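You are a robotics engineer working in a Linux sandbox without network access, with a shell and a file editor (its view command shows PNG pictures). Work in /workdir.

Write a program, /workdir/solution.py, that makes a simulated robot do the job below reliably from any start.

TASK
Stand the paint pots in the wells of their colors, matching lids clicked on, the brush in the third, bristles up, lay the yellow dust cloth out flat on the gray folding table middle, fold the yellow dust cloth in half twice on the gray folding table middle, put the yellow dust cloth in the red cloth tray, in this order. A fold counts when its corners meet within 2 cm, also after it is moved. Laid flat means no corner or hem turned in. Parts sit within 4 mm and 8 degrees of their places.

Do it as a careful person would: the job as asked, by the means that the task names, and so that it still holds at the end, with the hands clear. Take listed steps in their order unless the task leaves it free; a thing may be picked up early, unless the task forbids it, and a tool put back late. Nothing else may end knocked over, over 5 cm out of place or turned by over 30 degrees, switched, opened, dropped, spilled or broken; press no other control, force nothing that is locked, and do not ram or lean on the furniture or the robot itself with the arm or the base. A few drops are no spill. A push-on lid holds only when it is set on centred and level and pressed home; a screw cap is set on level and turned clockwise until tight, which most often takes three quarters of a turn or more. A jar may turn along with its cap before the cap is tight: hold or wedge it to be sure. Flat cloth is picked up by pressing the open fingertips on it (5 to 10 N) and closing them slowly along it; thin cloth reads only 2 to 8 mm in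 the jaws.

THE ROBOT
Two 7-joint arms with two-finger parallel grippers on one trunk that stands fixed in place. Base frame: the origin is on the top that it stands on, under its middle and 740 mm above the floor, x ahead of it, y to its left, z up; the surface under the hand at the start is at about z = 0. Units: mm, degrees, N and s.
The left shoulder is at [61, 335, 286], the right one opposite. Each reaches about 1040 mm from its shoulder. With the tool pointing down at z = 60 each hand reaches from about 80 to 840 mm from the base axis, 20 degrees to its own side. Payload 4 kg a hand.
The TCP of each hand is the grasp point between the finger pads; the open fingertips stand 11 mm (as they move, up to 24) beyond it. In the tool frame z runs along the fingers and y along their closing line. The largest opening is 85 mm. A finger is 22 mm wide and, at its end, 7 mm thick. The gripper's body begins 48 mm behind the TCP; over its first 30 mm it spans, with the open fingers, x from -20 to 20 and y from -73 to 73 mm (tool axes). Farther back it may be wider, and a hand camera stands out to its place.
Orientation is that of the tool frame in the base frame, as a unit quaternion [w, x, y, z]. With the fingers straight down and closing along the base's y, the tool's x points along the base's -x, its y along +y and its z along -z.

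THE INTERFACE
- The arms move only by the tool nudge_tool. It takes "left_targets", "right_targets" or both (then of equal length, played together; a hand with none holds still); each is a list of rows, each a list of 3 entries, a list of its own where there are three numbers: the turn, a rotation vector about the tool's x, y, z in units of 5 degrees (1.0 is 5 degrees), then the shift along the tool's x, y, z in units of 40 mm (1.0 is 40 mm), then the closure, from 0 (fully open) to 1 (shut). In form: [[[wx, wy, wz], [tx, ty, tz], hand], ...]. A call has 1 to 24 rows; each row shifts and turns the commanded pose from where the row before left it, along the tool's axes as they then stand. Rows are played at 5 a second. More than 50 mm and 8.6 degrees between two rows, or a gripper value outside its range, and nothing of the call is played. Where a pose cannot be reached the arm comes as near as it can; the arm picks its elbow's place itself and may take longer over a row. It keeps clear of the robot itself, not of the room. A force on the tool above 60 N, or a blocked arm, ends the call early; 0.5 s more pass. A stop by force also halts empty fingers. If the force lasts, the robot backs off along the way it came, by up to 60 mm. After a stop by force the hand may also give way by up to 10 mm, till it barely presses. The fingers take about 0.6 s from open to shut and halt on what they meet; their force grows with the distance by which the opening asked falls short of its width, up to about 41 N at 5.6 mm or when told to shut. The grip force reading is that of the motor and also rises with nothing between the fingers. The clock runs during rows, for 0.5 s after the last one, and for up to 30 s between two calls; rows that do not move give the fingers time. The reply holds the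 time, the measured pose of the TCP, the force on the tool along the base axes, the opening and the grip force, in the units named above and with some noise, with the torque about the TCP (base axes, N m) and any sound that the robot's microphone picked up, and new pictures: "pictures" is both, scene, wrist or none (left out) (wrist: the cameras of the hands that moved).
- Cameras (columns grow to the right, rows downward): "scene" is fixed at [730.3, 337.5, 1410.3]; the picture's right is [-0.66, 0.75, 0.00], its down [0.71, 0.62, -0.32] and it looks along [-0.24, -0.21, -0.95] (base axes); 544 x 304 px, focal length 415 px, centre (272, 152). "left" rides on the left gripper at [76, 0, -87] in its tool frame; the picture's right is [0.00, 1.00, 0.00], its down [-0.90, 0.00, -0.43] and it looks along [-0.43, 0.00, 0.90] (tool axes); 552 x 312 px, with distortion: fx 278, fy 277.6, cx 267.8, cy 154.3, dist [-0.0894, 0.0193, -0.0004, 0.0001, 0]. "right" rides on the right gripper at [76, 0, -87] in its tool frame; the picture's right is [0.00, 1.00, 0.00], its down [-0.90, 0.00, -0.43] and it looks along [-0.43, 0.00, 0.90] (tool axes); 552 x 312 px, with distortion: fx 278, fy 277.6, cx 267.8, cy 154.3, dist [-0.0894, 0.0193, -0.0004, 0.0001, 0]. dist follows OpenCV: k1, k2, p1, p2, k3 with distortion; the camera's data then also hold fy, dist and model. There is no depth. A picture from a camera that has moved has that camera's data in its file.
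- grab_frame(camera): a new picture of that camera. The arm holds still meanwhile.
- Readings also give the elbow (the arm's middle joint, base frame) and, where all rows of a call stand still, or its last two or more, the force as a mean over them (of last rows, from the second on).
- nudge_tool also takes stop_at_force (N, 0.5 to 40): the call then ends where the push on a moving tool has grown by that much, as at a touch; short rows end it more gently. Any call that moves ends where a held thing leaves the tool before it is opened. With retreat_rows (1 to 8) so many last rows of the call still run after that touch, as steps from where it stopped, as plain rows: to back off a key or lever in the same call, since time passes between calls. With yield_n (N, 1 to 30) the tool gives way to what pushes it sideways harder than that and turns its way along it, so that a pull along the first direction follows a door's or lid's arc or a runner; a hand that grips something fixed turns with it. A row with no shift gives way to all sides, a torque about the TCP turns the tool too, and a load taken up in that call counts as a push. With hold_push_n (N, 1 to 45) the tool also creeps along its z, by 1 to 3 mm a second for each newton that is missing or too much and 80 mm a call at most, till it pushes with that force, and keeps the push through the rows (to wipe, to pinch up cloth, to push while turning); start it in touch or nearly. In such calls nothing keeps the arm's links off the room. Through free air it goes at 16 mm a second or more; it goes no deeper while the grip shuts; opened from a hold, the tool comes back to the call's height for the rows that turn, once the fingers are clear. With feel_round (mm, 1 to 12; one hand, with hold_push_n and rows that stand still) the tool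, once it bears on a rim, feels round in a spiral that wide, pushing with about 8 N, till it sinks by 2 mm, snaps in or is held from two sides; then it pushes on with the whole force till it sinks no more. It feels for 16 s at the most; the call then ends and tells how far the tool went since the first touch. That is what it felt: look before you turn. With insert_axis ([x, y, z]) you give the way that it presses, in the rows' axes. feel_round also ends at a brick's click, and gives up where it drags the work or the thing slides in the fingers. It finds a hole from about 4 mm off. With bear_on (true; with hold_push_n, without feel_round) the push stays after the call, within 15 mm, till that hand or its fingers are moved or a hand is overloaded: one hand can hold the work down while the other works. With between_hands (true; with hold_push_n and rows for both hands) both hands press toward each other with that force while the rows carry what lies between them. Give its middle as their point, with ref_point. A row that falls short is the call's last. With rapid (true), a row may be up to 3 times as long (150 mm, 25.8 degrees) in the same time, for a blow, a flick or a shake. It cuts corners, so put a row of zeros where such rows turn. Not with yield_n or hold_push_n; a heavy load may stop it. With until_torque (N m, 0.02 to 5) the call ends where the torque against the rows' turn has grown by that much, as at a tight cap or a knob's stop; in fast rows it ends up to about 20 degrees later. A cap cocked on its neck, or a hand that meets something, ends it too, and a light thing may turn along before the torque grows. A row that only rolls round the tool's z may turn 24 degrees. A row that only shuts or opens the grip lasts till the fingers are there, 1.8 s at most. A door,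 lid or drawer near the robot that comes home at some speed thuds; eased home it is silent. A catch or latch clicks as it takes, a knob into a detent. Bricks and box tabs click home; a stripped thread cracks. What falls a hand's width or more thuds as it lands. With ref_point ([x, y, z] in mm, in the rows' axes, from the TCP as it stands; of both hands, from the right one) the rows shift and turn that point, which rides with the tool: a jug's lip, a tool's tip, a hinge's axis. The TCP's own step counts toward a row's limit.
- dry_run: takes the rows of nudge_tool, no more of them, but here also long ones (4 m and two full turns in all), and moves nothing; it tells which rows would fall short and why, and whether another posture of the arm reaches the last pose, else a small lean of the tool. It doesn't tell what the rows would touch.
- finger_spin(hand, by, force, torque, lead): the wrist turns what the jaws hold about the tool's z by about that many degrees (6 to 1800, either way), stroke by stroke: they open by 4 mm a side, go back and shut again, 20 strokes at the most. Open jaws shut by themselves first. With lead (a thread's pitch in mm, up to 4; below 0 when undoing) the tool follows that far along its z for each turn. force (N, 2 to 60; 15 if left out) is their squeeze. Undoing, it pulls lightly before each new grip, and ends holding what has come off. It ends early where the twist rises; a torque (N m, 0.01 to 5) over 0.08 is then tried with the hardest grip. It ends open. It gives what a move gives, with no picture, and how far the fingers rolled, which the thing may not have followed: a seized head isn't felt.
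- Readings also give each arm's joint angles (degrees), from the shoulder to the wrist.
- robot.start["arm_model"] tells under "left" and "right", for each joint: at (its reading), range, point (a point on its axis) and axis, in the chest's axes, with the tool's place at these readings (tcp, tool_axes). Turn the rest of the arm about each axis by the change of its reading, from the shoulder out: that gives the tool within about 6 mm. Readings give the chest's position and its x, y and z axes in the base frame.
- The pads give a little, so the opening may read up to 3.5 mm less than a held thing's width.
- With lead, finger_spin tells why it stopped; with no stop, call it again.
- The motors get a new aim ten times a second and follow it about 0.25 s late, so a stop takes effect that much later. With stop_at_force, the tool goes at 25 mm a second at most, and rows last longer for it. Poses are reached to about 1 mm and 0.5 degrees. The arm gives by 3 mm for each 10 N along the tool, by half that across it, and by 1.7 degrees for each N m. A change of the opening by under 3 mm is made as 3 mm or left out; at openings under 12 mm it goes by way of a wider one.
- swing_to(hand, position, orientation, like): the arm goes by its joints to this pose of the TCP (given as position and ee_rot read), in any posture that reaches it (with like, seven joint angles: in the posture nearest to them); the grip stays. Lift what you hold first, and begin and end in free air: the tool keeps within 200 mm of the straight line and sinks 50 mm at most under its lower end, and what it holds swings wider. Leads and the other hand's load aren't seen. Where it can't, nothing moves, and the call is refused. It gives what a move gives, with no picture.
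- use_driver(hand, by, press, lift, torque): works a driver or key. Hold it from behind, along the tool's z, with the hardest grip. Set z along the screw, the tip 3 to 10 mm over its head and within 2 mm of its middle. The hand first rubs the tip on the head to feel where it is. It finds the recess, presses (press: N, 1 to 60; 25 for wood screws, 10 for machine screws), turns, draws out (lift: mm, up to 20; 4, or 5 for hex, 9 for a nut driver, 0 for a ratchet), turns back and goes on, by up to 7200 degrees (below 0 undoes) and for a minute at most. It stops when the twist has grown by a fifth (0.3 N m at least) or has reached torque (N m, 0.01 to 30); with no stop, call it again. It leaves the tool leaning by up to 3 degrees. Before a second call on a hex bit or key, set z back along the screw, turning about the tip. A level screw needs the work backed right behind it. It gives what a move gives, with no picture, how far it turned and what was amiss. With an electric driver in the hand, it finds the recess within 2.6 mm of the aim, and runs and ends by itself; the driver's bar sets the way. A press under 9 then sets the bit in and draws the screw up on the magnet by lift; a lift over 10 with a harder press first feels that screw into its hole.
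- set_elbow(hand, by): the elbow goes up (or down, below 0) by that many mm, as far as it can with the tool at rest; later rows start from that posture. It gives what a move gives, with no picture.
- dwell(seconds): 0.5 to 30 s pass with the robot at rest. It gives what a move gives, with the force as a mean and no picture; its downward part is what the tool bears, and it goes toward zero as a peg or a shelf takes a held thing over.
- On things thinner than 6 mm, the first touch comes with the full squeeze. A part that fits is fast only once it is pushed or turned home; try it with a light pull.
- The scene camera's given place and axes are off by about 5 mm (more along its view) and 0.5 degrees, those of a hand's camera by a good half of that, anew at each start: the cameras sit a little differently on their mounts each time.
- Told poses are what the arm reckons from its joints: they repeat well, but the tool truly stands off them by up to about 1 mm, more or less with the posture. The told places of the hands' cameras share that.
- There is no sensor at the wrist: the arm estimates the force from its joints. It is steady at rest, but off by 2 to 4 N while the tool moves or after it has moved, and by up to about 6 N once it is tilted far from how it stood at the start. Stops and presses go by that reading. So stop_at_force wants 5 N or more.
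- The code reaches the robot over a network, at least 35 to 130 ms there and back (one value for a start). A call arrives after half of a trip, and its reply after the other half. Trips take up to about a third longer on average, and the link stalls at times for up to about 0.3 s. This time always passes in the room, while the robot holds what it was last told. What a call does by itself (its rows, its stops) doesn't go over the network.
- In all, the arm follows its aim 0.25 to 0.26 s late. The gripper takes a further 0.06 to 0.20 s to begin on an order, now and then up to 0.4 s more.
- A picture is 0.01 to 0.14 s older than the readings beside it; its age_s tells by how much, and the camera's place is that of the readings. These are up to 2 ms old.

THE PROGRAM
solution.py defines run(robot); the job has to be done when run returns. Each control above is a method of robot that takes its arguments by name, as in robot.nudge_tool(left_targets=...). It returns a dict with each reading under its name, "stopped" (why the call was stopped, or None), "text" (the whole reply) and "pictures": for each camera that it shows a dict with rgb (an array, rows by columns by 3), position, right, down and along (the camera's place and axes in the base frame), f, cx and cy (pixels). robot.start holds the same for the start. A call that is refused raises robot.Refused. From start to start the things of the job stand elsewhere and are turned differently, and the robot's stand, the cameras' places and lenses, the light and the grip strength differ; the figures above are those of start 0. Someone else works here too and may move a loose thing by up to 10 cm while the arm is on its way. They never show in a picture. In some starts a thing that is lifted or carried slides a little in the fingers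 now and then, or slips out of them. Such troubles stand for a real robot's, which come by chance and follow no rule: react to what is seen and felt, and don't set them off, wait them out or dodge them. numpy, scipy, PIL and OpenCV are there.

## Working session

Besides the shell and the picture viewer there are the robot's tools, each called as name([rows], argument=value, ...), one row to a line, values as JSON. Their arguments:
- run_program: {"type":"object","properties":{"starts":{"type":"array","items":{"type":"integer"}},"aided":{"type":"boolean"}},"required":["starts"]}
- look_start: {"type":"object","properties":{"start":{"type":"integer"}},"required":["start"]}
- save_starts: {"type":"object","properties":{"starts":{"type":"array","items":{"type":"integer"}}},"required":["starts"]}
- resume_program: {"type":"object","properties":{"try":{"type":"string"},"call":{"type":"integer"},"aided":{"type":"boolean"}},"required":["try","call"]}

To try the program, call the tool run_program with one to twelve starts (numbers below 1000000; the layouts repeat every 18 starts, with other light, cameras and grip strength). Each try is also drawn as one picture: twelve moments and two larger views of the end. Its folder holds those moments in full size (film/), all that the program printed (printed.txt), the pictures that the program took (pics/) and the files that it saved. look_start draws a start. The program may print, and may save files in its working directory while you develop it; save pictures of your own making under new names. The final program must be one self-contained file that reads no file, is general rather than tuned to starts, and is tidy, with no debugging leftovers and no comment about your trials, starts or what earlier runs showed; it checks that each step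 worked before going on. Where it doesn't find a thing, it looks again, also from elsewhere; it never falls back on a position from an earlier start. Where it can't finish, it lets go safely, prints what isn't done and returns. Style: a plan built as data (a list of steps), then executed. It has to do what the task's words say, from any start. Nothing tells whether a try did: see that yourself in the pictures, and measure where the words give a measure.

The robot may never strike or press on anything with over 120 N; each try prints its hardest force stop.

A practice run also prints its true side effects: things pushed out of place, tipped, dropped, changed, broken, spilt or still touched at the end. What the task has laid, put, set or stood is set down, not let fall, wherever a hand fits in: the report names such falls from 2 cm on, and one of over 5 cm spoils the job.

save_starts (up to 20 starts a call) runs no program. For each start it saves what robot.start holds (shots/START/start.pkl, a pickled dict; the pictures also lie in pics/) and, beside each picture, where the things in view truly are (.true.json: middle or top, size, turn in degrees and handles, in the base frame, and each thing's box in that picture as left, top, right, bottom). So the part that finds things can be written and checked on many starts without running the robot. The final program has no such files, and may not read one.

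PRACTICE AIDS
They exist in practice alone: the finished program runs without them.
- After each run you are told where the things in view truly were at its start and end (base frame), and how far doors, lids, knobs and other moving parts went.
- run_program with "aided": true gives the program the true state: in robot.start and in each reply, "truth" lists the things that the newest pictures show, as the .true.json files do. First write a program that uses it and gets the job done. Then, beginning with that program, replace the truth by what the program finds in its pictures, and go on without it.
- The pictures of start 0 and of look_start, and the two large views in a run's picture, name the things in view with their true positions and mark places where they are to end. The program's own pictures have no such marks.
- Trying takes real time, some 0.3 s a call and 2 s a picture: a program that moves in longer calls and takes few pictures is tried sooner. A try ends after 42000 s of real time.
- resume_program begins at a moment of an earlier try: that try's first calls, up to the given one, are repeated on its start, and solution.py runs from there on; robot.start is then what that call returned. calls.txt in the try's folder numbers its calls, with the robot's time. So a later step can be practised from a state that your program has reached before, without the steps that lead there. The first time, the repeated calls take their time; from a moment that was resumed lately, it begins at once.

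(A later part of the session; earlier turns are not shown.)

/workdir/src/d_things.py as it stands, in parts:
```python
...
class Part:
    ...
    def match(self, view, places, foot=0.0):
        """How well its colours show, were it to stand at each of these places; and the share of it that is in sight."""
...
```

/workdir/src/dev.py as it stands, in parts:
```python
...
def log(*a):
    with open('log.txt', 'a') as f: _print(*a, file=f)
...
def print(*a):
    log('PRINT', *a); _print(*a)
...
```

```bash
cd /workdir; cat t_lays.py; python3 t_lays.py 027 | cut -c1-170
```

```text
"""t_lays.py RUN..: all two-hand lays with true corners"""
import sys,re,ast,glob,pickle
import numpy as np
rows=[]
for run in sys.argv[1:]:
  for d in sorted(glob.glob(f'runs/{run}_start*')):
    L=open(d+'/log.txt').read().split('\n'); C=None; cur=None; sheet=''
    for i,l in enumerate(L):
        m=re.match(r'SHOT (\d+) (.*) CLOTH (\[\[.*\]\]) open ([\d.]+) top ([\d.]+)',l)
        if m: C=np.array(ast.literal_eval(m[3])); n=int(m[1]); op=float(m[4]); top=float(m[5])
        m=re.match(r'EV (\d+) pinch \[([\d. ]+)\] (\w\w) o(\d+) (\d)@(\d+) (\d)@(\d+) span (\d+) cost (\d+) at \[ *(-?\d+) +(-?\d+)\] c(-?\d+)',l)
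        if m: cur=dict(run=run,s=d.split('start')[1],t=int(m[1]),held=m[2].split(),hands=m[3],o=int(m[4]),k=(int(m[5]),int(m[7])),dist=(int(m[6]),int(m[8])),span=int(m[9]),cost=int(m[10]),at=(int(m[11]),int(m[12])),course=int(m[13]),before=seen,taut=0,left='')
        if cur and 'put_back' in l and l.startswith('EV'): cur=None
        m=re.search(r'taut (\d+)',l)
        if m and cur: cur['taut']=int(m[1])
        if cur and l.startswith('EV left'): cur['left']='LEFT'
        if re.match(r'EV \d+ see',l) and C is not None:
            seen=dict(C=C,n=n,op=op,top=top,sheet=' '.join(l.split('|')[0].split()[3:]))
            if cur: cur['after']=seen; rows.append(cur); cur=None
pickle.dump(rows,open('lays.pk','wb'))
def sides(C,k):
    a,b=k; nb=lambda x,y:(2*x-y)%4; d=lambda i,j:np.linalg.norm((C[i]-C[j])[:2])
    nom=lambda i,j:273 if {i,j} in ({0,1},{2,3}) else 335
    return [int(round(d(i,j)-nom(i,j))) for i,j in ((a,b),(a,nb(a,b)),(b,nb(b,a)),(nb(a,b),nb(b,a)))]
if __name__=='__main__':
  good=[r for r in rows if (r['k'][0]-r['k'][1])%2 and max(r['dist'])<43 and min(r['dist'])>22]
  print(len(rows),len(good))
  for r in sorted(good,key=lambda r:(r['span']>280,r['course'],r['k'])):
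    a=sides(r['after']['C'],r['k']); ok=min(a)>-9
    print(f"{r['run'][1:]}:{r['s']} n{r['after']['n']} {r['hands']} {r['k'][0]}{r['k'][1]} s{r['span']} t{r['taut']} c{r['course']} b{r['before']['op']:.2f} {'OK' if ok else a} z{r['after']['top']:.0f} {r['left']}".replace(', ',','))
77 56
27:89 n90 lr 10 s243 t263 c-105 b1.00 [1,-3,-27,-20] z21 
27:83 n49 lr 23 s243 t255 c-105 b0.44 OK z11 
27:93 n53 lr 23 s243 t259 c-105 b0.98 [5,-17,-5,-13] z6 
27:85 n77 lr 23 s243 t227 c-90 b0.64 [-58,-32,-1,-8] z16 
27:93 n60 lr 23 s243 t263 c-90 b1.00 [3,-23,-7,-13] z10 
27:95 n75 lr 32 s235 t255 c-90 b0.49 [-59,-85,-320,-3] z25 
27:83 n80 rl 01 s191 t191 c-60 b0.44 [-23,0,-50,6] z17 
27:95 n80 lr 01 s243 t263 c-60 b0.45 [3,-58,-313,-40] z24 
27:89 n43 rl 23 s243 t255 c-60 b0.34 OK z8 
27:90 n53 lr 23 s243 t263 c-60 b0.99 OK z6 
27:95 n45 rl 23 s185 t205 c-60 b0.26 [-30,-51,-63,-82] z37 
27:86 n49 rl 01 s243 t259 c-45 b0.97 OK z7 
27:90 n84 rl 01 s243 t259 c-45 b0.84 OK z9 
27:89 n95 rl 10 s243 t255 c-45 b1.00 [-1,2,-30,-21] z21 
27:87 n38 rl 23 s243 t227 c-45 b0.29 [-17,-50,-33,-38] z36 
27:87 n43 rl 23 s243 t247 c-45 b0.80 OK z8 
27:90 n38 rl 23 s243 t263 c-45 b0.33 [-80,-19,-208,-199] z37 LEFT
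27:90 n43 rl 23 s243 t235 c-45 b0.45 [-83,-18,-123,3] z25 
27:91 n203 rl 23 s243 t251 c-45 b0.32 OK z7 
27:92 n38 rl 23 s243 t259 c-45 b0.36 OK z5 
27:93 n43 rl 23 s243 t255 c-45 b0.81 [4,-19,-4,-14] z9 
27:94 n51 rl 23 s243 t259 c-45 b0.84 OK z8 
27:94 n75 rl 23 s243 t251 c-45 b0.98 [3,-18,1,0] z13 
27:94 n79 rl 23 s243 t259 c-45 b0.98 OK z9 
27:96 n45 rl 23 s243 t231 c-45 b0.28 [-11,-85,0,-44] z23 
27:96 n50 rl 23 s243 t253 c-45 b0.91 [0,-37,1,-21] z12 
27:96 n55 rl 23 s243 t263 c-45 b1.00 [4,-21,2,-17] z8 
27:96 n60 rl 23 s243 t259 c-45 b1.00 [6,-19,-1,-17] z7 
27:96 n72 rl 23 s243 t259 c-45 b0.98 [3,-16,-5,-1] z12 
27:96 n77 rl 23 s243 t263 c-45 b0.99 [4,-22,-3,-14] z10 
27:96 n82 rl 23 s243 t263 c-45 b1.00 [3,-20,-5,-14] z9 
27:96 n89 rl 23 s243 t259 c-45 b1.00 [5,-15,-3,-14] z7 
27:90 n74 rl 30 s243 t263 c-45 b0.88 [-80,-14,-29,-1] z29 
27:83 n54 rl 23 s243 t263 c-30 b0.98 OK z9 
27:85 n88 rl 01 s243 t255 c30 b0.98 OK z7 
27:86 n83 lr 10 s235 t255 c60 b0.50 OK z7 
27:95 n50 rl 30 s243 t263 c60 b0.69 [-48,-31,-13,-16] z31 
27:95 n55 rl 30 s243 t263 c60 b0.86 [-40,-27,-19,-13] z33 
27:89 n79 lr 32 s191 t211 c75 b0.55 [-22,-27,-3,-20] z22 
27:90 n48 lr 01 s225 t241 c90 b0.83 [1,-8,0,-11] z11 
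27:93 n48 lr 01 s243 t247 c90 b1.00 [-14,-32,-14,6] z17 
27:93 n67 lr 01 s243 t263 c90 b1.00 [-16,0,-78,3] z26 
27:94 n84 lr 01 s243 t243 c90 b1.00 OK z6 
27:96 n67 lr 01 s243 t243 c90 b1.00 [-7,-17,-7,6] z12 
27:93 n77 lr 12 s243 t263 c90 b0.84 [-66,-105,-49,-8] z35 
27:83 n85 lr 23 s243 t255 c90 b0.95 [6,-20,0,-19] z9 
27:83 n92 lr 23 s243 t263 c90 b1.00 [2,-19,-1,-17] z8 
27:86 n44 lr 23 s243 t243 c105 b0.48 [-2,-28,-2,-3] z14 
27:95 n60 rl 12 s304 t312 c-75 b0.85 OK z10 
27:92 n63 lr 30 s304 t310 c-60 b0.62 [-6,0,-1,-11] z11 
27:86 n69 rl 12 s304 t321 c-45 b0.96 OK z7 
27:85 n83 rl 30 s304 t316 c-45 b0.95 [4,-18,0,-13] z21 
27:93 n83 rl 30 s304 t324 c-45 b0.73 OK z12 
27:94 n70 rl 30 s304 t314 c-30 b0.61 [-2,3,-13,1] z12 
27:95 n84 lr 30 s304 t320 c90 b0.48 OK z9 
27:89 n85 lr 21 s304 t323 c135 b0.97 [3,-21,3,-24] z22 
```

```bash
cd /workdir; awk '/^\[369\./,/^\[450\./' runs/027_start90/log.txt | head -0; awk '/^EV 351 see/,/^EV 424 see/' runs/027_start90/log.txt | grep -E "^(\[|EV|SHOT)" | cut -c1-130
```

```text
EV 351 see [334,270,319,275] w5.2 c6.9 | n48 open 0.99 top 11 z [1,1,10,1] 03:327 12:335 01:274 23:263
[357.8] go<travel<hover rows 7 real 17  
[359.1] play_out<_outed<hover rows 3 real 4  
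[360.1] play_out<_outed<press rows 2 real 4  
[361.5] press<pinch<g rows 4 real 10 {'hold_push_n': 9} 
[367.8] slide_jaws<pinch<g rows 2 real 53 {'hold_push_n': 9} 
[369.0] play_out<_outed<rise_to rows 3 real 13  
SHOT 49 pinch CLOTH [[362, 178, 1], [87, 192, 1], [69, -100, 12], [339, -109, 8]] open 0.89 top 41.0
SHOT 50 pinch CLOTH [[362, 178, 1], [87, 192, 1], [69, -100, 12], [339, -109, 8]] open 0.89 top 41.0
EV 369 pinch [2.3 2.9] lr o40 2@34 3@35 span 243 cost 13 at [250 130] c-60 | n50 open 0.89 top 41 z [1,1,12,8] 03:288 12:293 01:27
[372.3] play_out<_outed<hang rows 11 real 30  
[373.8] play_out<_outed<hang rows 4 real 13  
[375.2] play_out<_outed<hang rows 4 real 14  
[376.6] play_out<_outed<hang rows 4 real 12  
[378.1] play_out<_outed<hang rows 4 real 11  
[379.5] play_out<_outed<hang rows 4 real 10  
[380.9] play_out<_outed<hang rows 4 real 14  
[382.3] play_out<_outed<hang rows 4 real 12  
EV 382 change_span taut 263 gain 20 
[386.6] play_out<_outed<glide rows 18 real 33  
[398.5] play_out<_outed<glide rows 18 real 89  
SHOT 51 glide CLOTH [[284, 350, 2], [47, 213, 1], [191, -41, 18], [429, 105, 11]] open 0.87 top 42.0
EV 398 glide [2.3, 2.9] | n51 open 0.87 top 42 z [2,1,18,11] 03:285 12:292 01:274 23:279
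[404.3] play_out<_outed<set_down rows 7 real 55  
[405.8] set_down<lay<spread rows 4 real 14 {'hold_push_n': 9} 
[407.8] slide_jaws<set_down<lay rows 7 real 13 {'hold_push_n': 9} 
[409.4] play_out<_outed<set_down rows 4 real 6  
[410.3] travel<see<g rows 1 real 2  
[416.0] go<travel<see rows 21 real 15  
[420.7] go<travel<look rows 13 real 10  
[422.3] look<see<g rows 1 real 4  
SHOT 52 look<see<g CLOTH [[287, 345, 1], [49, 209, 1], [216, -83, 5], [455, 53, 1]] open 1.0 top 6.0
[423.7] go<travel<look rows 2 real 3  
[424.5] look<see<g rows 1 real 2  
SHOT 53 look<see<g CLOTH [[287, 345, 1], [49, 209, 1], [216, -83, 5], [455, 53, 1]] open 1.0 top 6.0
EV 424 see [332,275,330,272] w2.5 c3.0 | n53 open 1.0 top 6 z [1,1,5,1] 03:337 12:336 01:274 23:275
```

```bash
cd /workdir; cat t_f3.py | head -50; python3 t_f3.py 022 024 025 026 027 | cut -c1-200 | tail -45; sed -n 60,126p src/x10.py
```

```text
"""t_f3.py RUN...: two-layer pinches: centre against each layer's middle, readings"""
import sys,re,glob,ast
import numpy as np, lib
from lib import tip_of, unit, axes_of
rows=[]
for run in sys.argv[1:]:
  for d in sorted(glob.glob(f'runs/{run}_start*')):
    try: L=open(d+'/log.txt').read().split('\n')
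    except Exception: continue
    try: S=lib.load(run,d.split('start')[-1])
    except Exception: continue
    n=None
    for i,l in enumerate(L):
        m=re.match(r'SHOT (\d+) (.*) CLOTH',l)
        if m: n=int(m[1])
        if re.match(r'\[[\d.]+\] press<(pinch|gather|take|fold|exper)',l) and 'hold_push_n' in l and n is not None and L[i+2][:6] in ('     r','     l'):
            C=np.array(S[n]['truth']['yellow dust cloth']['own_corners'])
            dd=lambda a,b:np.linalg.norm(C[a]-C[b])
            if not (dd(0,3)<30 and dd(1,2)<30 and dd(0,1)>200): continue
            P=[np.array([float(v) for v in L[i+k].split('|')[0].split()[1:]]) for k in (1,2)]
            force=re.search(r"hold_push_n': ([\d.]+)",l)[1]
            top,bot=((0,1),(3,2)) if C[[0,1],2].mean()>C[[2,3],2].mean() else ((3,2),(0,1))
            mid=C[:,:2].mean(0); T=[tip_of(p)[:2] for p in P]
            o=int(np.argmin([np.linalg.norm(t-mid) for t in T])); c=1-o
            u=unit(C[[1,2],:2].mean(0)-C[[0,3],:2].mean(0)); w=np.array([-u[1],u[0]]); w*=np.sign((T[c]-T[o])@w)
            chir=np.sign(u[0]*w[1]-u[1]*w[0])
            # reading: next EV line
            ev=next((x for x in L[i:] if x.startswith('EV') and re.search(r'\[[\d. ]+\]',x)),'')
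            r=re.search(r'\[([\d., ]+)\] ?([lr]{2})?',ev)
            if not r: continue
            vals=[float(v) for v in r[1].replace(',',' ').split()]; order=r[2] or '??'
            side=L[i+1+o][5]
            ro=vals[order.index(side)] if side in order and len(vals)==2 else vals[0]; rc=vals[1-order.index(side)] if side in order and len(vals)==2 else vals[-1]
            sp=next((x for x in L[i:] if x.startswith('EV') and ('SPREAD' in x or 'put_back' in x)),''); sp=re.search(r'SPREAD (\d+)',sp)
            a=lambda pair:((T[o]-C[list(pair),:2].mean(0))@u,(T[o]-C[list(pair),:2].mean(0))@w)
            ln=lambda pair:np.linalg.norm(C[pair[0]]-C[pair[1]])
            ang=np.degrees(np.arcsin(np.clip(axes_of(P[o])[:2,1]@w,-1,1)))
            print(f"{d[5:]:14s} o{P[o][6]:.0f} F{force:4s} top{top} chir{chir:+.0f} outer({a(top)[0]:5.1f},{a(top)[1]:5.1f}) inner({a(bot)[0]:5.1f},{a(bot)[1]:5.1f}) len {ln(top):.0f}/{ln(bot):.0f} crease {(T[c]-mid)@u:5.1f} open {ro:4.1f} crease {rc:4.1f} -> {sp[1] if sp else ''}")
025_start54    o55 F18   top(0, 1) chir+1 outer( -0.6, 16.2) inner( -4.6, 14.5) len 278/270 crease   0.7 open  2.5 crease  3.2 -> 
025_start54    o55 F18   top(0, 1) chir+1 outer( -3.1, 18.3) inner(  0.3, 16.1) len 267/268 crease   0.8 open  4.8 crease  4.8 -> 
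025_start54    o55 F18   top(0, 1) chir+1 outer( -2.5, 17.9) inner( -3.5, 17.3) len 267/257 crease   0.3 open  6.5 crease  3.2 -> 
025_start57    o55 F18   top(0, 1) chir+1 outer( -1.1, 15.6) inner( -2.9, 14.4) len 274/276 crease  -1.0 open  2.7 crease  3.1 -> 
025_start57    o55 F18   top(0, 1) chir+1 outer( -2.7, 16.3) inner(  1.8, 17.5) len 271/271 crease   0.8 open  4.4 crease  6.3 -> 
025_start62    o56 F18   top(3, 2) chir-1 outer( -2.5, 18.7) inner(  3.9, 19.4) len 273/276 crease   2.1 open  4.7 crease  3.7 -> 
025_start62    o56 F18   top(3, 2) chir-1 outer( -1.6, 19.5) inner(  0.5, 18.8) len 261/275 crease   0.8 open  4.7 crease  4.0 -> 
025_start62    o56 F18   top(3, 2) chir-1 outer(  9.3, 24.6) inner( -0.1, 18.4) len 244/273 crease   4.2 open 12.4 crease  4.0 -> 
025_start65    o55 F18   top(3, 2) chir-1 outer(  1.4, 16.6) inner(  5.4, 14.9) len 277/274 crease  -0.3 open  2.8 crease  3.1 -> 
025_start65    o56 F18   top(3, 2) chir-1 outer(  6.8, 19.0) inner(  1.3, 13.7) len 258/271 crease  -1.6 open  3.7 crease  3.1 -> 
025_start65    o54 F18   top(3, 2) chir-1 outer(  3.5, 16.8) inner(  1.1, 14.1) len 271/271 crease  -2.1 open  4.7 crease  5.9 -> 
025_start67    o56 F18   top(3, 2) chir-1 outer(  0.9, 17.7) inner( 10.3,  4.0) len 276/257 crease   8.0 open  6.7 crease  2.4 -> 
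025_start69    o56 F18   top(3, 2) chir-1 outer( -1.1, 22.6) inner(  6.2, 21.4) len 276/274 crease   3.5 open  2.7 crease  3.5 -> 
025_start69    o55 F18   top(3, 2) chir-1 outer( -0.8, 21.5) inner(  1.0, 19.4) len 269/268 crease  -0.4 open  3.9 crease  3.5 -> 33
025_start70    o55 F18   top(3, 2) chir-1 outer( -4.1, 18.9) inner(  2.7, 18.0) len 275/273 crease   1.5 open  2.4 crease  3.6 -> 
025_start77    o56 F18   top(0, 1) chir+1 outer( -0.6, 17.5) inner(  1.5, 15.9) len 278/273 crease  -1.6 open  2.4 crease  3.5 -> 
025_start77    o56 F18   top(0, 1) chir+1 outer( -0.2, 19.0) inner( -3.2, 17.1) len 261/259 crease   0.2 open  3.1 crease  3.8 -> 
025_start77    o55 F18   top(0, 1) chir+1 outer(  4.6, 15.8) inner( -2.0, 13.9) len 268/271 crease   0.2 open  3.8 crease  4.5 -> 
025_start81    o55 F18   top(3, 2) chir-1 outer(  1.2, 17.7) inner(  3.6, 11.2) len 276/273 crease   1.1 open  2.8 crease  3.9 -> 
025_start81    o55 F18   top(3, 2) chir-1 outer(  2.0, 18.7) inner( -2.5, 15.2) len 270/267 crease   0.8 open  3.2 crease  3.9 -> 
025_start81    o56 F18   top(3, 2) chir-1 outer(  2.0, 16.1) inner( -4.5, 16.8) len 271/256 crease   0.6 open  2.3 crease  3.9 -> 
026_start55    o86 F14   top(0, 1) chir+1 outer(  3.9, 17.7) inner(  0.5, 18.8) len 273/277 crease   6.2 open  3.7 crease  5.9 -> 27
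026_start56    o86 F14   top(0, 1) chir+1 outer( -0.8, 18.4) inner( -2.0, 10.3) len 276/270 crease   3.8 open  3.7 crease  3.2 -> 36
026_start71    o85 F14   top(0, 1) chir+1 outer( -2.2, 18.8) inner( -1.6, 16.8) len 278/276 crease  -0.1 open  5.3 crease  3.1 -> 
026_start73    o86 F14   top(3, 2) chir-1 outer( -1.5, 16.9) inner(  3.4, 13.3) len 278/272 crease   0.1 open  4.1 crease  4.1 -> 38
026_start75    o86 F14   top(3, 2) chir-1 outer( -0.3, 16.2) inner(  4.6, 14.1) len 275/274 crease   0.1 open  4.9 crease  3.5 -> 21
026_start80    o86 F14   top(3, 2) chir-1 outer( -1.8, 18.0) inner(  0.7, 17.7) len 277/273 crease  -1.1 open  4.4 crease  5.1 -> 16
026_start88    o86 F14   top(0, 1) chir+1 outer(  0.4, 15.6) inner(-10.8,  5.3) len 273/261 crease  -6.4 open  3.6 crease  4.8 -> 31
027_start85    o86 F14   top(0, 1) chir+1 outer(  1.3, 15.7) inner( -0.1, 16.1) len 272/279 crease   2.2 open  4.8 crease  6.7 -> 22
027_start86    o86 F14   top(3, 2) chir-1 outer(  1.7, 15.9) inner(  3.2, 15.5) len 274/276 crease  -0.7 open  4.0 crease  5.2 -> 
027_start86    o36 F7    top(3, 2) chir+1 outer(-116.5,-32.8) inner(-117.9,-29.0) len 251/272 crease 127.9 open  2.8 crease  2.0 -> 
027_start86    o36 F7    top(3, 2) chir+1 outer(118.9,-32.6) inner(123.4,-30.7) len 275/278 crease -127.7 open  2.4 crease  2.8 -> 
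027_start86    o36 F7    top(3, 2) chir-1 outer(120.4,-30.0) inner(128.4,-33.0) len 277/274 crease -132.4 open  2.4 crease  3.6 -> 
027_start87    o86 F14   top(0, 1) chir+1 outer(  1.2, 14.6) inner( -0.0, 13.2) len 275/279 crease   1.4 open  5.3 crease  3.6 -> 19
027_start89    o86 F14   top(0, 1) chir+1 outer( -1.4, 14.4) inner( -2.4, 14.2) len 273/278 crease   1.0 open  4.4 crease  4.4 -> 16
027_start90    o36 F7    top(0, 1) chir+1 outer(119.8, 32.1) inner(118.4, 31.2) len 276/273 crease -130.9 open  2.3 crease  4.4 -> 
027_start92    o86 F14   top(0, 1) chir+1 outer( -6.2,  7.7) inner(  1.5, 16.6) len 272/278 crease   4.7 open  4.4 crease  3.7 -> 23
027_start92    o36 F7    top(3, 2) chir-1 outer(-127.2, 29.5) inner(-120.5, 25.6) len 273/276 crease 127.7 open  2.3 crease  2.3 -> 
027_start92    o86 F14   top(0, 1) chir+1 outer(  3.7, 15.2) inner(  0.4, 13.8) len 272/277 crease   5.0 open  3.7 crease  4.8 -> 
027_start92    o36 F7    top(0, 1) chir-1 outer(120.9,-30.5) inner(120.2,-29.3) len 264/271 crease -126.3 open  3.2 crease  2.3 -> 
027_start94    o37 F7    top(0, 1) chir+1 outer(-110.6, 31.8) inner(-111.8, 30.4) len 275/279 crease 123.6 open  4.6 crease  2.3 -> 
027_start95    o86 F14   top(0, 1) chir+1 outer( -0.2, 18.7) inner(  0.5, 14.9) len 273/273 crease  -0.6 open  4.0 crease  4.8 -> 
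027_start95    o36 F7    top(0, 1) chir-1 outer(-117.4,-33.1) inner(-118.5,-30.3) len 259/265 crease 121.2 open  2.4 crease  3.2 -> 
027_start95    o86 F14   top(0, 1) chir+1 outer(  0.9, 17.9) inner( -3.5, 15.4) len 273/276 crease  -0.3 open  4.0 crease  3.6 -> 
027_start95    o36 F7    top(3, 2) chir+1 outer(-118.1, 29.1) inner(-113.1, 33.5) len 269/252 crease 120.4 open  2.4 crease  4.0 -> 
            if c['lies_open'] < 0.92: return
            break
        Q = ordered(s.quad(), C[:, :2]); depth = (62, 50)[V // 3 % 2]; kind = 'vbl'[(V + attempt + 1) % 3]
        if attempt == 0 and c['lies_open'] > 0.8:
            u = unit(Q[2] + Q[3] - Q[0] - Q[1]); v = unit(Q[2] - Q[3])
            grips = [Grip(Q[0] + unit(Q[3] - Q[0]) * (330 - depth) + v * 12, bearing(-u), 40), Grip(Q[1] + unit(Q[2] - Q[1]) * (330 - depth) - v * 12, bearing(-u), 40)]
            found = H.pinches(grips, 1)
            if found:
                taken = found[0][1]; fl = Flight(0, Hold(grips, 0, 0, 0, 0), {}, {h: np.array([low]) for h, (g, low) in taken.items()}, 0, None); hands = list(taken)
                held = H.pinch(fl, 9); log('RES repair', depth, kind, held)
                b.play_out(Path(*hands).to(*[moved(h.aim, u * 10, depth - 20 + 28 - tip_of(h.aim)[2]) for h in hands], speed=80).wait(2))
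                C1, c1 = T_cloth(b, [h.side for h in hands], 'repair up'); log('RES repair up', state(C1, c1))
                land_flap(b, H, hands, bearing(u), depth - 20, kind); continue
        i, j, k, l = (0, 1, 2, 3) if attempt != 2 else (3, 2, 1, 0)
        v = unit(Q[j] - Q[i]); ui, uj = unit(Q[l] - Q[i]), unit(Q[k] - Q[j]); log('RES relay', i, j, depth, kind)
        lay([Grip(Q[i] + ui * depth + v * 12, bearing(ui), 40, 10), Grip(Q[j] + uj * depth - v * 12, bearing(uj), 40, 10)], depth, bearing(ui + uj), kind)
    flight = H.plan(W.first_hold(s.quad()))
    if not flight: return log('RES no plan for fold 1')
    log('RES grip1', H.pinch(flight, 8)); H.glide(flight); H.let_go(flight); W.near = flight.shape.mean(0)
    C, c, s = see(360, 'half'); half = ordered(s.quad(), flight.shape[[3, 0, 1, 2]]); u = heading(flight.course); frame = np.c_[u, across(u)]
    pairs = [sorted(p, key=lambda i: C[i, 2]) for p in ((0, 3), (1, 2))]
    log('RES fold1', state(C, c), 'course', flight.course, 'low-top (ahead,left)', [(p, ((C[p[0], :2] - C[p[1], :2]) @ frame).round().tolist()) for p in pairs])
    top = [p[1] for p in pairs]
    if iron:
        line = unit(half[2] - half[1]); out = unit(half[1] + half[2] - half[0] - half[3]); first = [half[1] + line * 14 - out * 7, half[1] + line * 146 - out * 7]
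        found = H.pinches([Grip(xy + line * 55, bearing(out), 0.0, upright=8) for xy in first], 1)
        if found:
            taken = found[0][1]; hands = list(taken); lows = {h: moved(low, -line * 55) for h, (g, low) in taken.items()}
            H.touch_down(lows, 14); base = [h.aim.copy() for h in hands]; path = Path(*hands)
            for k in range(1, 6):
                path.up(16).to(*[moved(p, line * 22 * k, 16) for p in base]).to(*[moved(p, line * 22 * k) for p in base]).wait(3)
            b.play_out(path.up(30).up(70))
            C, c, s = see(360, 'ironed'); half = ordered(s.quad(), half); log('RES ironed', state(C, c), 'flaws', *s.flaws(HALF))
    W.corners = half; W.SECOND = (((64, 76, 85), (54, 76, 85), (85, 64, 54))[V // 2 % 3], 10)
    flight = W.take_both_layers(); hands = list(flight.keys); cams = [h.side for h in hands]; u = heading(flight.course); frame = np.c_[u, across(u)]
    log('RES grip2', flight.hold.grips[0].opening, [h.opening for h in hands], 'course', flight.course, 'top layer', top)
    b.play_out(Path(*hands).through(flight.part(1, 2), 130).through(flight.part(2, 7), 190).wait(4))
    order = []
    def tell(tag, cams):
        C, c = T_cloth(b, cams, tag); tip = tip_of(hands[0].pose); R = np.c_[(C[:, :2] - tip[:2]) @ frame, C[:, 2]]
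        if not order:
            ahead = max(pairs, key=lambda p: R[p, 0].mean()); behind = min(pairs, key=lambda p: R[p, 0].mean()); order.extend([ahead[1], ahead[0], behind[0], behind[1]])
        R = R[order].round().astype(int)
        log('RES', tag, f'n{len(SHOTS) - 1}', 'tipz', round(tip[2]), 'OB IB IT OT ahead', R[:, 0], 'left', R[:, 1], 'z', R[:, 2], 'SPREAD', round(max(np.linalg.norm(p - q) for p in C for q in C)), 'top', c['top_z'], [h.opening for h in hands])
    tell('hang', cams); D = flight.hold.drop; K = {h: flight.keys[h] for h in hands}
    def key(ahead, z, share):
        return [tip_pose(tip_of(K[h][6])[:2] + u * ahead, z, K[h][6, 3], K[h][6, 4:6] * (1 - share) + K[h][-1, 4:6] * share) for h in hands]
    P = dict(now=[(0, D + 18, 0), (70, D - 22, 0), (D / 2 + 58, D / 2, .4), (D + 14, 32, .9), (D + 36, 18, 1)],
             early=[(0, D + 18, 1), (70, D - 22, 1), (D / 2 + 58, D / 2, 1), (D + 14, 32, 1), (D + 36, 18, 1)],
             comb=[(-20, D + 10, 0), (60, D - 8, .2), (105, D - 32, .5), (D + 20, 40, .9), (D + 46, 18, 1)],
             fast=[(0, D + 8, .5), (40, D - 14, .5), (76, D - 42, .7), (D + 10, 32, .9), (D + 36, 18, 1)],
             arc=[(0, D + 18, 0), (35, D - 12, 0), (D * .7, D * .6, .4), (D - 4, 32, .9), (D + 4, 18, 1)])
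    names = ['now'] + [['early', 'comb', 'fast', 'arc'][(V + k) % 4] for k in range(3)]
    for n, name in enumerate(names):
        keys = np.array([key(*row) for row in P[name]]).transpose(1, 0, 2)
        b.play_out(Path(*hands).through(keys[:, :1], 120).wait(3))
        if name == 'now':
            b.play_out(Path(*hands).through(keys[:, 1:2], 150)); tell('touch', cams); b.play_out(Path(*hands).through(keys[:, 2:], 90))
        elif name == 'fast': b.play_out(Path(*hands).through(keys[:, 1:4], 235).through(keys[:, 4:], 120))
        else: b.play_out(Path(*hands).through(keys[:, 1:3], 150).through(keys[:, 3:], 90))
        tell('land ' + name, cams[:1])
        if n < len(names) - 1:
            b.play_out(Path(*hands).through(np.array([key(D * .6, D * .7, .5), key(0, D + 35, 0)]).transpose(1, 0, 2), 150).wait(3)); tell('rehang', cams[:1])
    H.let_go(flight); tell('released', cams[:1]); W.near = flight.shape.mean(0); C, c, s = see(260, 'quarter'); log('RES quarter', state(C, c), *s.flaws(QUARTER))
def run(robot):
    try: experiment(spied(robot))
    except Exception: log('RES CRASH', traceback.format_exc()); _print('CRASH')
```

```bash
cd /workdir; for d in runs/018_start* runs/019_start*; do if grep -q "RES grip2" $d/log.txt; then echo $d; grep -E "^RES (grip2|hang|touch|land|released|rehang)" $d/log.txt | cut -c5-170 | sed 's/OB IB IT OT //; s/  */ /g'; fi; done | head -80
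```

```text
runs/019_start12
grip2 85 [4.9, 6.8] course 15.0 top layer [0, 1]
hang n19 tipz 111 ahead [ 9 5 -11 -29] left [12 12 13 4] z [11 4 5 12] SPREAD 39 top 142.0 [4.3, 6.8]
touch n21 tipz 70 ahead [-44 -60 -66 -69] left [17 13 16 12] z [1 1 1 1] SPREAD 25 top 102.0 [4.3, 6.8]
land now n22 tipz 18 ahead [ -86 -100 -103 -103] left [18 15 17 11] z [1 3 6 7] SPREAD 20 top 43.0 [4.3, 6.5]
rehang n23 tipz 128 ahead [ 6 3 -20 -20] left [15 17 10 9] z [28 23 23 29] SPREAD 27 top 159.0 [4.3, 6.5]
land early n24 tipz 19 ahead [ -87 -96 -103 -97] left [18 18 17 18] z [1 3 7 7] SPREAD 17 top 44.0 [4.3, 6.5]
rehang n25 tipz 128 ahead [ 6 1 -17 -18] left [14 17 10 9] z [28 23 21 27] SPREAD 24 top 159.0 [4.3, 6.5]
land comb n26 tipz 18 ahead [ -86 -97 -104 -101] left [17 17 14 12] z [1 3 6 7] SPREAD 19 top 44.0 [4.3, 5.9]
rehang n27 tipz 128 ahead [ 4 0 -19 -20] left [14 16 8 9] z [28 23 18 28] SPREAD 25 top 159.0 [4.1, 5.9]
land fast n28 tipz 19 ahead [ -87 -97 -105 -102] left [17 18 15 11] z [1 3 6 8] SPREAD 19 top 44.0 [4.1, 5.9]
released n29 tipz 119 ahead [-130 -141 -153 -146] left [17 18 11 12] z [ 1 3 8 11] SPREAD 25 top 25.0 [35.9, 35.9]
runs/019_start24
grip2 64 [3.5, 4.3] course -75.0 top layer [3, 2]
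hang n14 tipz 121 ahead [ 2 7 -30 -27] left [ 25 12 -15 16] z [12 2 1 19] SPREAD 53 top 138.0 [3.2, 4.1]
touch n16 tipz 80 ahead [ -40 -60 -101 -49] left [ 25 13 -10 28] z [2 1 3 1] SPREAD 70 top 98.0 [3.2, 4.1]
land now n17 tipz 17 ahead [-104 -122 -158 -104] left [ 25 11 -10 21] z [1 1 2 3] SPREAD 64 top 32.0 [3.2, 4.1]
rehang n18 tipz 137 ahead [ 2 0 -38 -26] left [ 24 -4 -27 20] z [27 1 2 36] SPREAD 70 top 155.0 [3.2, 4.1]
land comb n19 tipz 17 ahead [-103 -146 -177 -103] left [ 25 -10 -42 21] z [1 1 1 3] SPREAD 100 top 33.0 [3.2, 4.1]
rehang n20 tipz 137 ahead [ 2 -7 -44 -26] left [ 23 -13 -37 22] z [27 1 1 37] SPREAD 80 top 155.0 [3.2, 4.1]
land fast n21 tipz 16 ahead [-102 -150 -180 -97] left [ 24 -22 -55 31] z [1 1 1 1] SPREAD 120 top 32.0 [3.2, 4.1]
rehang n22 tipz 138 ahead [ -6 -18 -53 -22] left [ 22 -24 -53 21] z [28 1 1 38] SPREAD 93 top 154.0 [3.2, 4.1]
land arc n23 tipz 19 ahead [ -73 -128 -161 -101] left [ 26 -25 -57 22] z [1 1 1 1] SPREAD 121 top 36.0 [3.2, 4.1]
released n24 tipz 120 ahead [-113 -169 -202 -139] left [ 26 -26 -58 24] z [1 1 1 1] SPREAD 122 top 38.0 [36.0, 36.0]
runs/019_start46
grip2 54 [6.7, 6.0] course -75.0 top layer [0, 1]
hang n15 tipz 125 ahead [ 10 -6 -15 -17] left [ -9 -10 -9 -15] z [7 1 1 9] SPREAD 28 top 144.0 [6.7, 6.0]
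touch n17 tipz 86 ahead [-52 -73 -79 -76] left [ -9 -9 -9 -15] z [1 1 2 3] SPREAD 27 top 104.0 [6.7, 6.0]
land now n18 tipz 17 ahead [-109 -124 -126 -119] left [ -8 -9 -9 -14] z [1 2 4 4] SPREAD 17 top 32.0 [6.5, 3.1]
rehang n19 tipz 143 ahead [11 3 -6 -9] left [ -9 -10 -8 -14] z [24 14 14 24] SPREAD 21 top 161.0 [6.0, 3.1]
land comb n20 tipz 18 ahead [-108 -123 -127 -120] left [ -9 -10 -7 -12] z [1 2 3 5] SPREAD 18 top 32.0 [6.0, 3.1]
rehang n21 tipz 143 ahead [16 10 3 0] left [ -9 -11 -9 -14] z [25 14 14 24] SPREAD 17 top 162.0 [5.5, 3.1]
land fast n22 tipz 18 ahead [-105 -124 -127 -119] left [-10 -11 -8 -14] z [1 1 1 5] SPREAD 22 top 32.0 [5.5, 3.1]
rehang n23 tipz 143 ahead [ 10 -1 -6 -10] left [-10 -12 -11 -15] z [25 14 14 24] SPREAD 21 top 160.0 [4.1, 3.1]
land arc n24 tipz 18 ahead [ -96 -118 -120 -119] left [-10 -12 -10 -14] z [1 1 1 2] SPREAD 25 top 32.0 [4.1, 3.1]
released n25 tipz 119 ahead [-137 -159 -162 -158] left [-10 -12 -9 -13] z [1 1 1 3] SPREAD 25 top 20.0 [36.5, 35.5]
runs/019_start64
grip2 85 [6.4, 5.2] course 60.0 top layer [3, 1]
hang n15 tipz 109 ahead [ 1 9 -15 -19] left [13 -5 13 13] z [ 1 1 1 25] SPREAD 41 top 141.0 [6.4, 5.2]
touch n17 tipz 68 ahead [-63 -53 -67 -49] left [12 -4 17 16] z [1 1 2 4] SPREAD 25 top 101.0 [6.4, 5.2]
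land now n18 tipz 18 ahead [-104 -102 -104 -83] left [12 1 17 17] z [2 1 4 6] SPREAD 25 top 45.0 [6.4, 3.6]
rehang n19 tipz 128 ahead [ 7 8 -3 -6] left [12 -6 14 15] z [18 8 18 43] SPREAD 43 top 160.0 [6.0, 3.6]
land fast n20 tipz 18 ahead [-104 -105 -107 -83] left [10 -8 15 16] z [1 1 2 5] SPREAD 33 top 45.0 [6.0, 3.6]
rehang n21 tipz 127 ahead [ 9 8 -6 -7] left [11 -6 13 15] z [17 7 17 43] SPREAD 44 top 160.0 [4.8, 3.6]
land arc n22 tipz 18 ahead [ -99 -98 -102 -84] left [10 -8 12 15] z [1 1 2 5] SPREAD 28 top 46.0 [4.8, 3.6]
rehang n23 tipz 127 ahead [ 8 7 -10 -11] left [13 -3 14 14] z [17 7 17 43] SPREAD 44 top 160.0 [4.4, 3.6]
land early n24 tipz 19 ahead [-103 -101 -106 -81] left [13 4 15 18] z [3 1 4 6] SPREAD 26 top 47.0 [4.4, 3.6]
released n25 tipz 122 ahead [-146 -144 -149 -124] left [13 4 15 18] z [3 1 4 6] SPREAD 25 top 25.0 [36.4, 36.4]
runs/019_start66
grip2 64 [3.2, 4.9] course 60.0 top layer [0, 1]
hang n14 tipz 120 ahead [ 40 35 -20 -22] left [24 23 12 11] z [26 25 1 4] SPREAD 67 top 139.0 [3.2, 4.9]
touch n16 tipz 80 ahead [-12 -17 -77 -83] left [32 19 17 11] z [1 1 1 1] SPREAD 74 top 100.0 [3.2, 4.9]
land now n17 tipz 18 ahead [ -76 -81 -123 -119] left [34 31 17 12] z [1 1 1 3] SPREAD 50 top 43.0 [3.2, 4.9]
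rehang n18 tipz 137 ahead [32 29 -7 -7] left [29 24 11 10] z [43 39 9 18] SPREAD 55 top 155.0 [2.9, 4.3]
land fast n19 tipz 18 ahead [ -87 -91 -128 -120] left [33 31 13 11] z [1 1 1 4] SPREAD 46 top 43.0 [2.9, 4.3]
rehang n20 tipz 137 ahead [ 1 31 -17 -18] left [ 20 -13 -36 7] z [33 1 1 17] SPREAD 66 top 155.0 [2.9, 4.3]
land arc n21 tipz 18 ahead [ -98 -77 -124 -120] left [ 12 -18 -44 2] z [1 1 1 1] SPREAD 62 top 44.0 [2.9, 4.3]
rehang n22 tipz 137 ahead [ 6 32 -18 -16] left [ 22 -28 -53 7] z [35 1 1 18] SPREAD 86 top 154.0 [2.9, 4.3]
land early n23 tipz 18 ahead [ -92 -104 -157 -118] left [ 27 -31 -73 7] z [2 1 1 1] SPREAD 120 top 44.0 [2.9, 4.3]
released n24 tipz 120 ahead [-134 -145 -199 -160] left [ 28 -30 -70 8] z [3 1 1 1] SPREAD 119 top 40.0 [35.7, 36.5]
runs/019_start82
grip2 85 [6.9, 6.9] course 60.0 top layer [0, 1]
hang n16 tipz 110 ahead [ 12 8 -2 -11] left [15 13 13 8] z [9 3 3 7] SPREAD 24 top 143.0 [6.9, 6.9]
touch n18 tipz 70 ahead [-50 -63 -68 -70] left [15 12 14 10] z [1 1 2 3] SPREAD 21 top 102.0 [6.9, 6.9]
land now n19 tipz 18 ahead [ -91 -102 -103 -101] left [17 14 15 10] z [2 1 3 5] SPREAD 12 top 45.0 [6.3, 6.3]
rehang n20 tipz 127 ahead [ 8 6 -2 -12] left [15 14 13 7] z [24 19 18 24] SPREAD 21 top 159.0 [6.0, 6.0]
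land arc n21 tipz 18 ahead [ -83 -96 -101 -103] left [15 12 13 6] z [1 1 2 5] SPREAD 21 top 45.0 [6.0, 6.0]
rehang n22 tipz 127 ahead [ 3 0 -9 -14] left [15 13 12 8] z [24 18 18 24] SPREAD 18 top 160.0 [6.0, 6.0]
land early n23 tipz 18 ahead [ -94 -103 -106 -103] left [17 15 13 9] z [2 2 2 7] SPREAD 12 top 45.0 [5.7, 5.7]
rehang n24 tipz 127 ahead [ 7 4 -2 -6] left [15 13 11 8] z [24 17 17 24] SPREAD 14 top 160.0 [5.7, 5.7]
land comb n25 tipz 18 ahead [ -93 -103 -106 -103] left [17 15 14 10] z [2 1 2 8] SPREAD 14 top 45.0 [5.7, 5.7]
released n26 tipz 86 ahead [-132 -142 -145 -141] left [16 14 13 9] z [2 1 2 8] SPREAD 14 top 17.0 [36.3, 36.3]
```

```bash
cd /workdir; cat > t_time.py <<'E'
"""t_time.py RUN: sim and real time by call site"""
import sys,re,glob,collections
import numpy as np
T=collections.defaultdict(list)
for d in glob.glob(f'runs/{sys.argv[1]}_start*'):
    t0=0
    for l in open(d+'/log.txt'):
        m=re.match(r'\[([\d.]+)\] (\S+)(?: rows (\d+))?(?: real (\d+))?',l)
        if m:
            t=float(m[1]); who=m[2].replace('play_out<_outed<','').replace('<g','')
            T[who].append((t-t0,int(m[3] or 0),int(m[4] or 0))); t0=t
tot=sum(x[0] for v in T.values() for x in v); real=sum(x[2] for v in T.values() for x in v); print('sim',round(tot),'real',real)
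for k,v in sorted(T.items(),key=lambda kv:-sum(x[2] for x in kv[1]))[:24]:
    v=np.array(v); print(f'{k:32s} n{len(v):4d} sim {v[:,0].sum()/tot*100:4.1f}% real {v[:,2].sum()/real*100:4.1f}% mean {v[:,0].mean():.1f} med {np.median(v[:,0]):.1f} rows {v[:,1].mean():.1f} real {v[:,2].mean():.0f}')
E
python3 t_time.py 027; grep -A6 -E "^\[(367.8|398.5|404.3)\]" runs/027_start90/log.txt | cut -c1-260
```

```text
sim 10450 real 54601
hang                             n 575 sim  9.4% real 17.6% mean 1.7 med 1.4 rows 5.2 real 17
glide                            n 214 sim  8.2% real 15.9% mean 4.0 med 3.9 rows 15.4 real 40
slide_jaws<pinch                 n 120 sim  4.3% real  8.9% mean 3.7 med 2.5 rows 2.4 real 41
set_down                         n 166 sim  3.6% real  5.6% mean 2.3 med 2.1 rows 5.5 real 19
go<travel<look                   n 417 sim 11.5% real  5.1% mean 2.9 med 2.7 rows 8.5 real 7
go<travel<hover                  n 127 sim 10.9% real  4.9% mean 9.0 med 8.4 rows 15.1 real 21
rise_to                          n 142 sim  1.8% real  4.1% mean 1.4 med 1.2 rows 2.8 real 16
press<pinch                      n 121 sim  1.8% real  3.1% mean 1.6 med 1.4 rows 4.0 real 14
slide_jaws<set_down<lay          n  82 sim  1.7% real  3.0% mean 2.2 med 2.0 rows 7.0 real 20
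pat<press_crease<execute         n 128 sim  2.0% real  3.0% mean 1.6 med 1.6 rows 5.0 real 13
pat                              n 154 sim  2.3% real  2.5% mean 1.5 med 1.4 rows 4.3 real 9
move<carry<insert                n 119 sim  3.6% real  2.3% mean 3.2 med 3.0 rows 11.4 real 11
set_down<lay<spread              n  73 sim  1.0% real  2.2% mean 1.4 med 1.4 rows 4.0 real 16
go<travel<see                    n 119 sim  4.7% real  2.1% mean 4.1 med 3.5 rows 12.8 real 10
pick<fit_in<execute              n 275 sim  4.2% real  1.9% mean 1.6 med 1.4 rows 3.6 real 4
press                            n 127 sim  1.5% real  1.8% mean 1.2 med 1.0 rows 2.0 real 8
move<insert<fit_in               n 120 sim  2.2% real  1.3% mean 1.9 med 1.8 rows 4.5 real 6
hover                            n 127 sim  1.8% real  1.2% mean 1.5 med 1.3 rows 3.0 real 5
insert<fit_in<execute            n 128 sim  1.7% real  1.2% mean 1.4 med 1.0 rows 3.6 real 5
release<fit_in<execute           n 150 sim  2.3% real  1.1% mean 1.6 med 1.5 rows 3.5 real 4
click_home<fit_in<execute        n  89 sim  1.8% real  1.1% mean 2.1 med 2.2 rows 5.6 real 7
hanglide                         n  23 sim  0.5% real  1.1% mean 2.4 med 2.4 rows 9.7 real 26
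look<see                         n 245 sim  2.0% real  0.9% mean 0.8 med 0.8 rows 1.0 real 2
let_go                           n  23 sim  0.7% real  0.8% mean 3.4 med 3.1 rows 9.0 real 20
[367.8] slide_jaws<pinch<g rows 2 real 53 {'hold_push_n': 9} 
     l 85.4 -91.1 26.3 0.9 -10.0 -0.3 2.3 | err -0.3 0.1 2.7 0.0 | F -1.6 1.5 8.7 | T -0.04 0.17 0.14 | q 91 41 18 111 -37 37 -48
     r 327.6 -102.3 25.6 -9.8 0.2 0.2 2.9 | err 1.2 0.5 3.1 0.0 | F 1.2 0.5 6.0 | T -0.09 -0.36 -0.03 | q 50 35 14 125 -22 21 -29
[369.0] play_out<_outed<rise_to rows 3 real 13  
     l 84.9 -89.9 48.7 0.8 -10.0 -0.2 2.3 | err -0.1 1.2 -0.9 -0.1 | F -1.5 1.1 -2.2 | T -0.41 0.01 0.28 | q 92 38 19 110 -35 40 -50
     r 326.2 -102.6 49.5 -9.8 0.2 0.1 2.9 | err -1.4 -0.3 -0.5 -0.0 | F 0.9 0.7 0.3 | T -0.23 -0.30 -0.14 | q 52 32 16 125 -20 26 -30
SHOT 49 pinch CLOTH [[362, 178, 1], [87, 192, 1], [69, -100, 12], [339, -109, 8]] open 0.89 top 41.0
--
[398.5] play_out<_outed<glide rows 18 real 89  
     l 184.4 -18.7 51.2 30.7 8.5 -13.7 2.3 | err 0.7 -0.1 0.1 0.7 | F 7.9 6.7 1.6 | T -0.25 0.01 -0.01 | q -70 -41 -124 135 -89 30 -13
     r 411.6 117.5 47.1 29.1 13.6 -24.3 2.9 | err 2.3 0.1 -2.1 -0.9 | F -8.3 -5.6 0.1 | T 0.11 -0.33 -0.18 | q 69 62 12 60 13 75 -38
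SHOT 51 glide CLOTH [[284, 350, 2], [47, 213, 1], [191, -41, 18], [429, 105, 11]] open 0.87 top 42.0
EV 398 glide [2.3, 2.9] | n51 open 0.87 top 42 z [2,1,18,11] 03:285 12:292 01:274 23:279
[404.3] play_out<_outed<set_down rows 7 real 55  
     l 185.0 -23.2 29.3 30.4 -1.2 1.7 2.3 | err -0.5 -1.6 -0.1 0.4 | F 7.5 7.7 0.5 | T -0.69 0.17 0.09 | q -82 -45 -135 117 -49 42 -51
     r 414.1 109.5 28.4 30.6 -1.2 1.9 2.9 | err 0.5 -0.6 -1.0 0.6 | F -8.0 -3.2 0.7 | T -0.14 -0.53 0.23 | q 48 51 -4 81 1 47 -20
[405.8] set_down<lay<spread rows 4 real 14 {'hold_push_n': 9} 
     l 185.5 -23.2 26.7 30.3 -1.1 1.6 2.3 | err 0.5 0.0 -2.6 -0.1 | F 6.3 8.9 8.8 | T -0.63 0.15 -0.14 | q -83 -45 -135 117 -49 42 -50
     r 414.4 110.0 25.8 30.6 -1.2 2.2 2.9 | err 0.8 -0.1 -3.6 0.6 | F -9.1 -5.0 8.2 | T -0.11 -0.51 0.20 | q 48 52 -4 81 1 46 -20
[407.8] slide_jaws<set_down<lay rows 7 real 13 {'hold_push_n': 9} 
```

```bash
cd /workdir; n=0; for d in runs/01[4-9]_start* runs/02*_start*; do if grep -q "insert" $d/log.txt 2>/dev/null; then n=$((n+1)); p=$(grep -E "^PRINT (cream|green|brush|stand|click|find)" $d/log.txt | cut -c7- | sed 's/the //g; s/from fingers//' | uniq -c | awk '{$1=($1>1?$1"x":""); print}' | tr '\n' ';' | cut -c1-220); [ -n "$p" ] && echo "$(basename $d) $p"; fi; done; echo total $n; ls runs/027_start91; cat runs/027_start91/printed.txt | head -20
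```

```text
014_start0  cream pot: cream pot slipped;
014_start13  cream pot: cream pot is not where it was;
014_start4  cream pot: cream pot slipped; green pot: green pot slipped; cream lid: cream lid slipped; cream lid: cream lid does not go into its place;3x cream lid: cream lid is not where it was; cream lid all tries failed;5x green 
014_start8  cream pot: cream pot slipped;
015_start0  cream pot: cream pot slipped; green lid: green lid slipped;
015_start4  cream pot: cream pot slipped;
015_start7  green pot: green pot is not where it was;
017_start31  green pot: green pot is not where it was; green pot: green pot slipped;
020_start36  green pot: green pot is not where it was; green pot: green pot slipped;
020_start53 2x cream pot: cream pot slipped;
022_start53  green pot: green pot slipped;
025_start62  green lid: green lid slipped;
025_start69  cream pot: cream pot slipped;
026_start71  green pot: green pot is not where it was; green pot: green pot slipped;
026_start72  cream pot: cream pot slipped; green pot: green pot slipped; brush: brush slipped;4x brush: brush was not found; stand brush in third well: all tries failed;
026_start75  cream pot: cream pot slipped;
026_start80  green pot: green pot slipped;
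026_start88  green pot: green pot slipped;
027_start89  cream pot: cream pot is not where it was;
027_start91  cream pot: cream pot slipped;4x cream pot: cream pot was not found; stand cream pot in its well: all tries failed;2x green pot: green pot does not go into its place; green pot: green pot slipped;2x green pot: green pot 
027_start95  cream pot: cream pot slipped; green lid: green lid slipped;
027_start96  cream pot: cream pot slipped; green pot: green pot slipped;
total 96
calls.txt
film
film.png
log.txt
pics
printed.txt
shots.pk
solution.py
cream pot: the cream pot slipped from the fingers
cream pot: the cream pot was not found
cream pot: the cream pot was not found
cream pot: the cream pot was not found
cream pot: the cream pot was not found
stand the cream pot in its well: all tries failed
green pot: the green pot does not go into its place
green pot: the green pot does not go into its place
green pot: the green pot slipped from the fingers
green pot: the green pot is not where it was
green pot: the green pot is not where it was
stand the green pot in its well: all tries failed
click the cream lid on: its pot is not in the well
click the green lid on: its pot is not in the well
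brush: the brush does not go into its place
brush: the brush does not go into its place
brush: the brush does not go into its place
brush: the brush does not go into its place
brush: the brush does not go into its place
stand the brush in the third well: all tries failed
```

```bash
cd /workdir; for r in 026 027; do for d in runs/${r}_start*; do grep -E "^\[[0-9.]+\] " $d/log.txt | grep -E "blocked|above|force on|fell short|ASTRAY|SWING|cannot|refus" | grep -v "stop_at_force" | cut -c1-170 | sed "s/^/$(basename $d) /"; done; done | head -30; grep -h "TEXT" runs/027_start*/log.txt | sed -E 's/[0-9.-]+/N/g' | sort | uniq -c | sort -rn | head -20 | cut -c1-230
```

```text
026_start55 [27.2] SWING real 24 
026_start56 [421.0] SWING real 22 
026_start56 [424.0] SWING real 8 
026_start71 [690.7] SWING real 6 
026_start71 [701.5] SWING real 19 
026_start73 [276.2] ELBOW ASTRAY left [  54.   18.  -34.   83. -156. -104.   32.] -> [  81.   15.    4.   84. -163. -100.   43.]
026_start73 [287.0] SWING real 36 
026_start73 [570.9] ELBOW ASTRAY left [165.  46. 131. 107. -17.  86. -42.] -> [175.  36. 126. 107.  -8.  82. -58.]
026_start73 [580.2] SWING real 17 
026_start73 [720.6] SWING real 3 
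026_start73 [731.0] SWING real 20 
026_start74 [282.1] SWING real 23 
026_start74 [284.8] SWING real 9 
026_start74 [473.5] ELBOW ASTRAY left [166.  49. 131. 106. -18.  88. -43.] -> [175.  40. 126. 106. -11.  84. -56.]
026_start74 [482.9] SWING real 21 
026_start74 [745.7] SWING real 8 
026_start75 [332.5] ELBOW ASTRAY left [175. -34.  93. 122.  40.  63. -64.] -> [175. -34.  94. 122.  39.  62. -63.] right [  6.   8.   5. 107.  -1.  64.   7.] -> [  6.   8.   5. 107. 
026_start75 [333.7] SWING real 5 
026_start75 [343.7] SWING real 30 
026_start75 [648.6] play_out<_outed<set_down rows 9 real 15  stopped in row 5 (right hand): the arm was blocked (forearm on the other arm); the commanded pose is now the m
026_start75 [654.7] clear_away<execute<run rows 6 real 31  stopped in row 4 (right hand): the arm was blocked (arm near the other arm); the commanded pose is now the mea
026_start75 [662.7] ELBOW ASTRAY left [ 37.  20. -27.  90.  35.  56. -57.] -> [ 37.  20. -27.  90.  35.  56. -57.]
026_start75 [667.0] SWING real 9 
026_start76 [259.8] SWING real 30 
026_start76 [644.0] SWING real 5 
026_start76 [653.6] SWING real 17 
027_start83 [264.6] ELBOW ASTRAY left [167.  36. 119. 104.  -7.  84. -66.] -> [174.  29. 116. 104.  -1.  83. -76.]
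027_start83 [273.8] SWING real 22 
027_start85 [751.4] ELBOW ASTRAY left [  61.   18.  -38.   69. -147. -111.   60.] -> [  79.   15.  -10.   70. -154. -107.   66.]
027_start85 [765.0] SWING real 24 
    402      TEXT ['hardest press of base, trunk or arm so far: N N']
     22      TEXT ['heard: snap']
      2      TEXT ['the left upper arm leant on something, up to N N', 'hardest press of base, trunk or arm so far: N N']
      1      TEXT ['the left upper arm leant on something, up to N N']
      1      TEXT ['the left forearm leant on something, up to N N', 'hardest press of base, trunk or arm so far: N N']
      1      TEXT ['heard: thud, thud']
      1      TEXT ['heard: thud']
```

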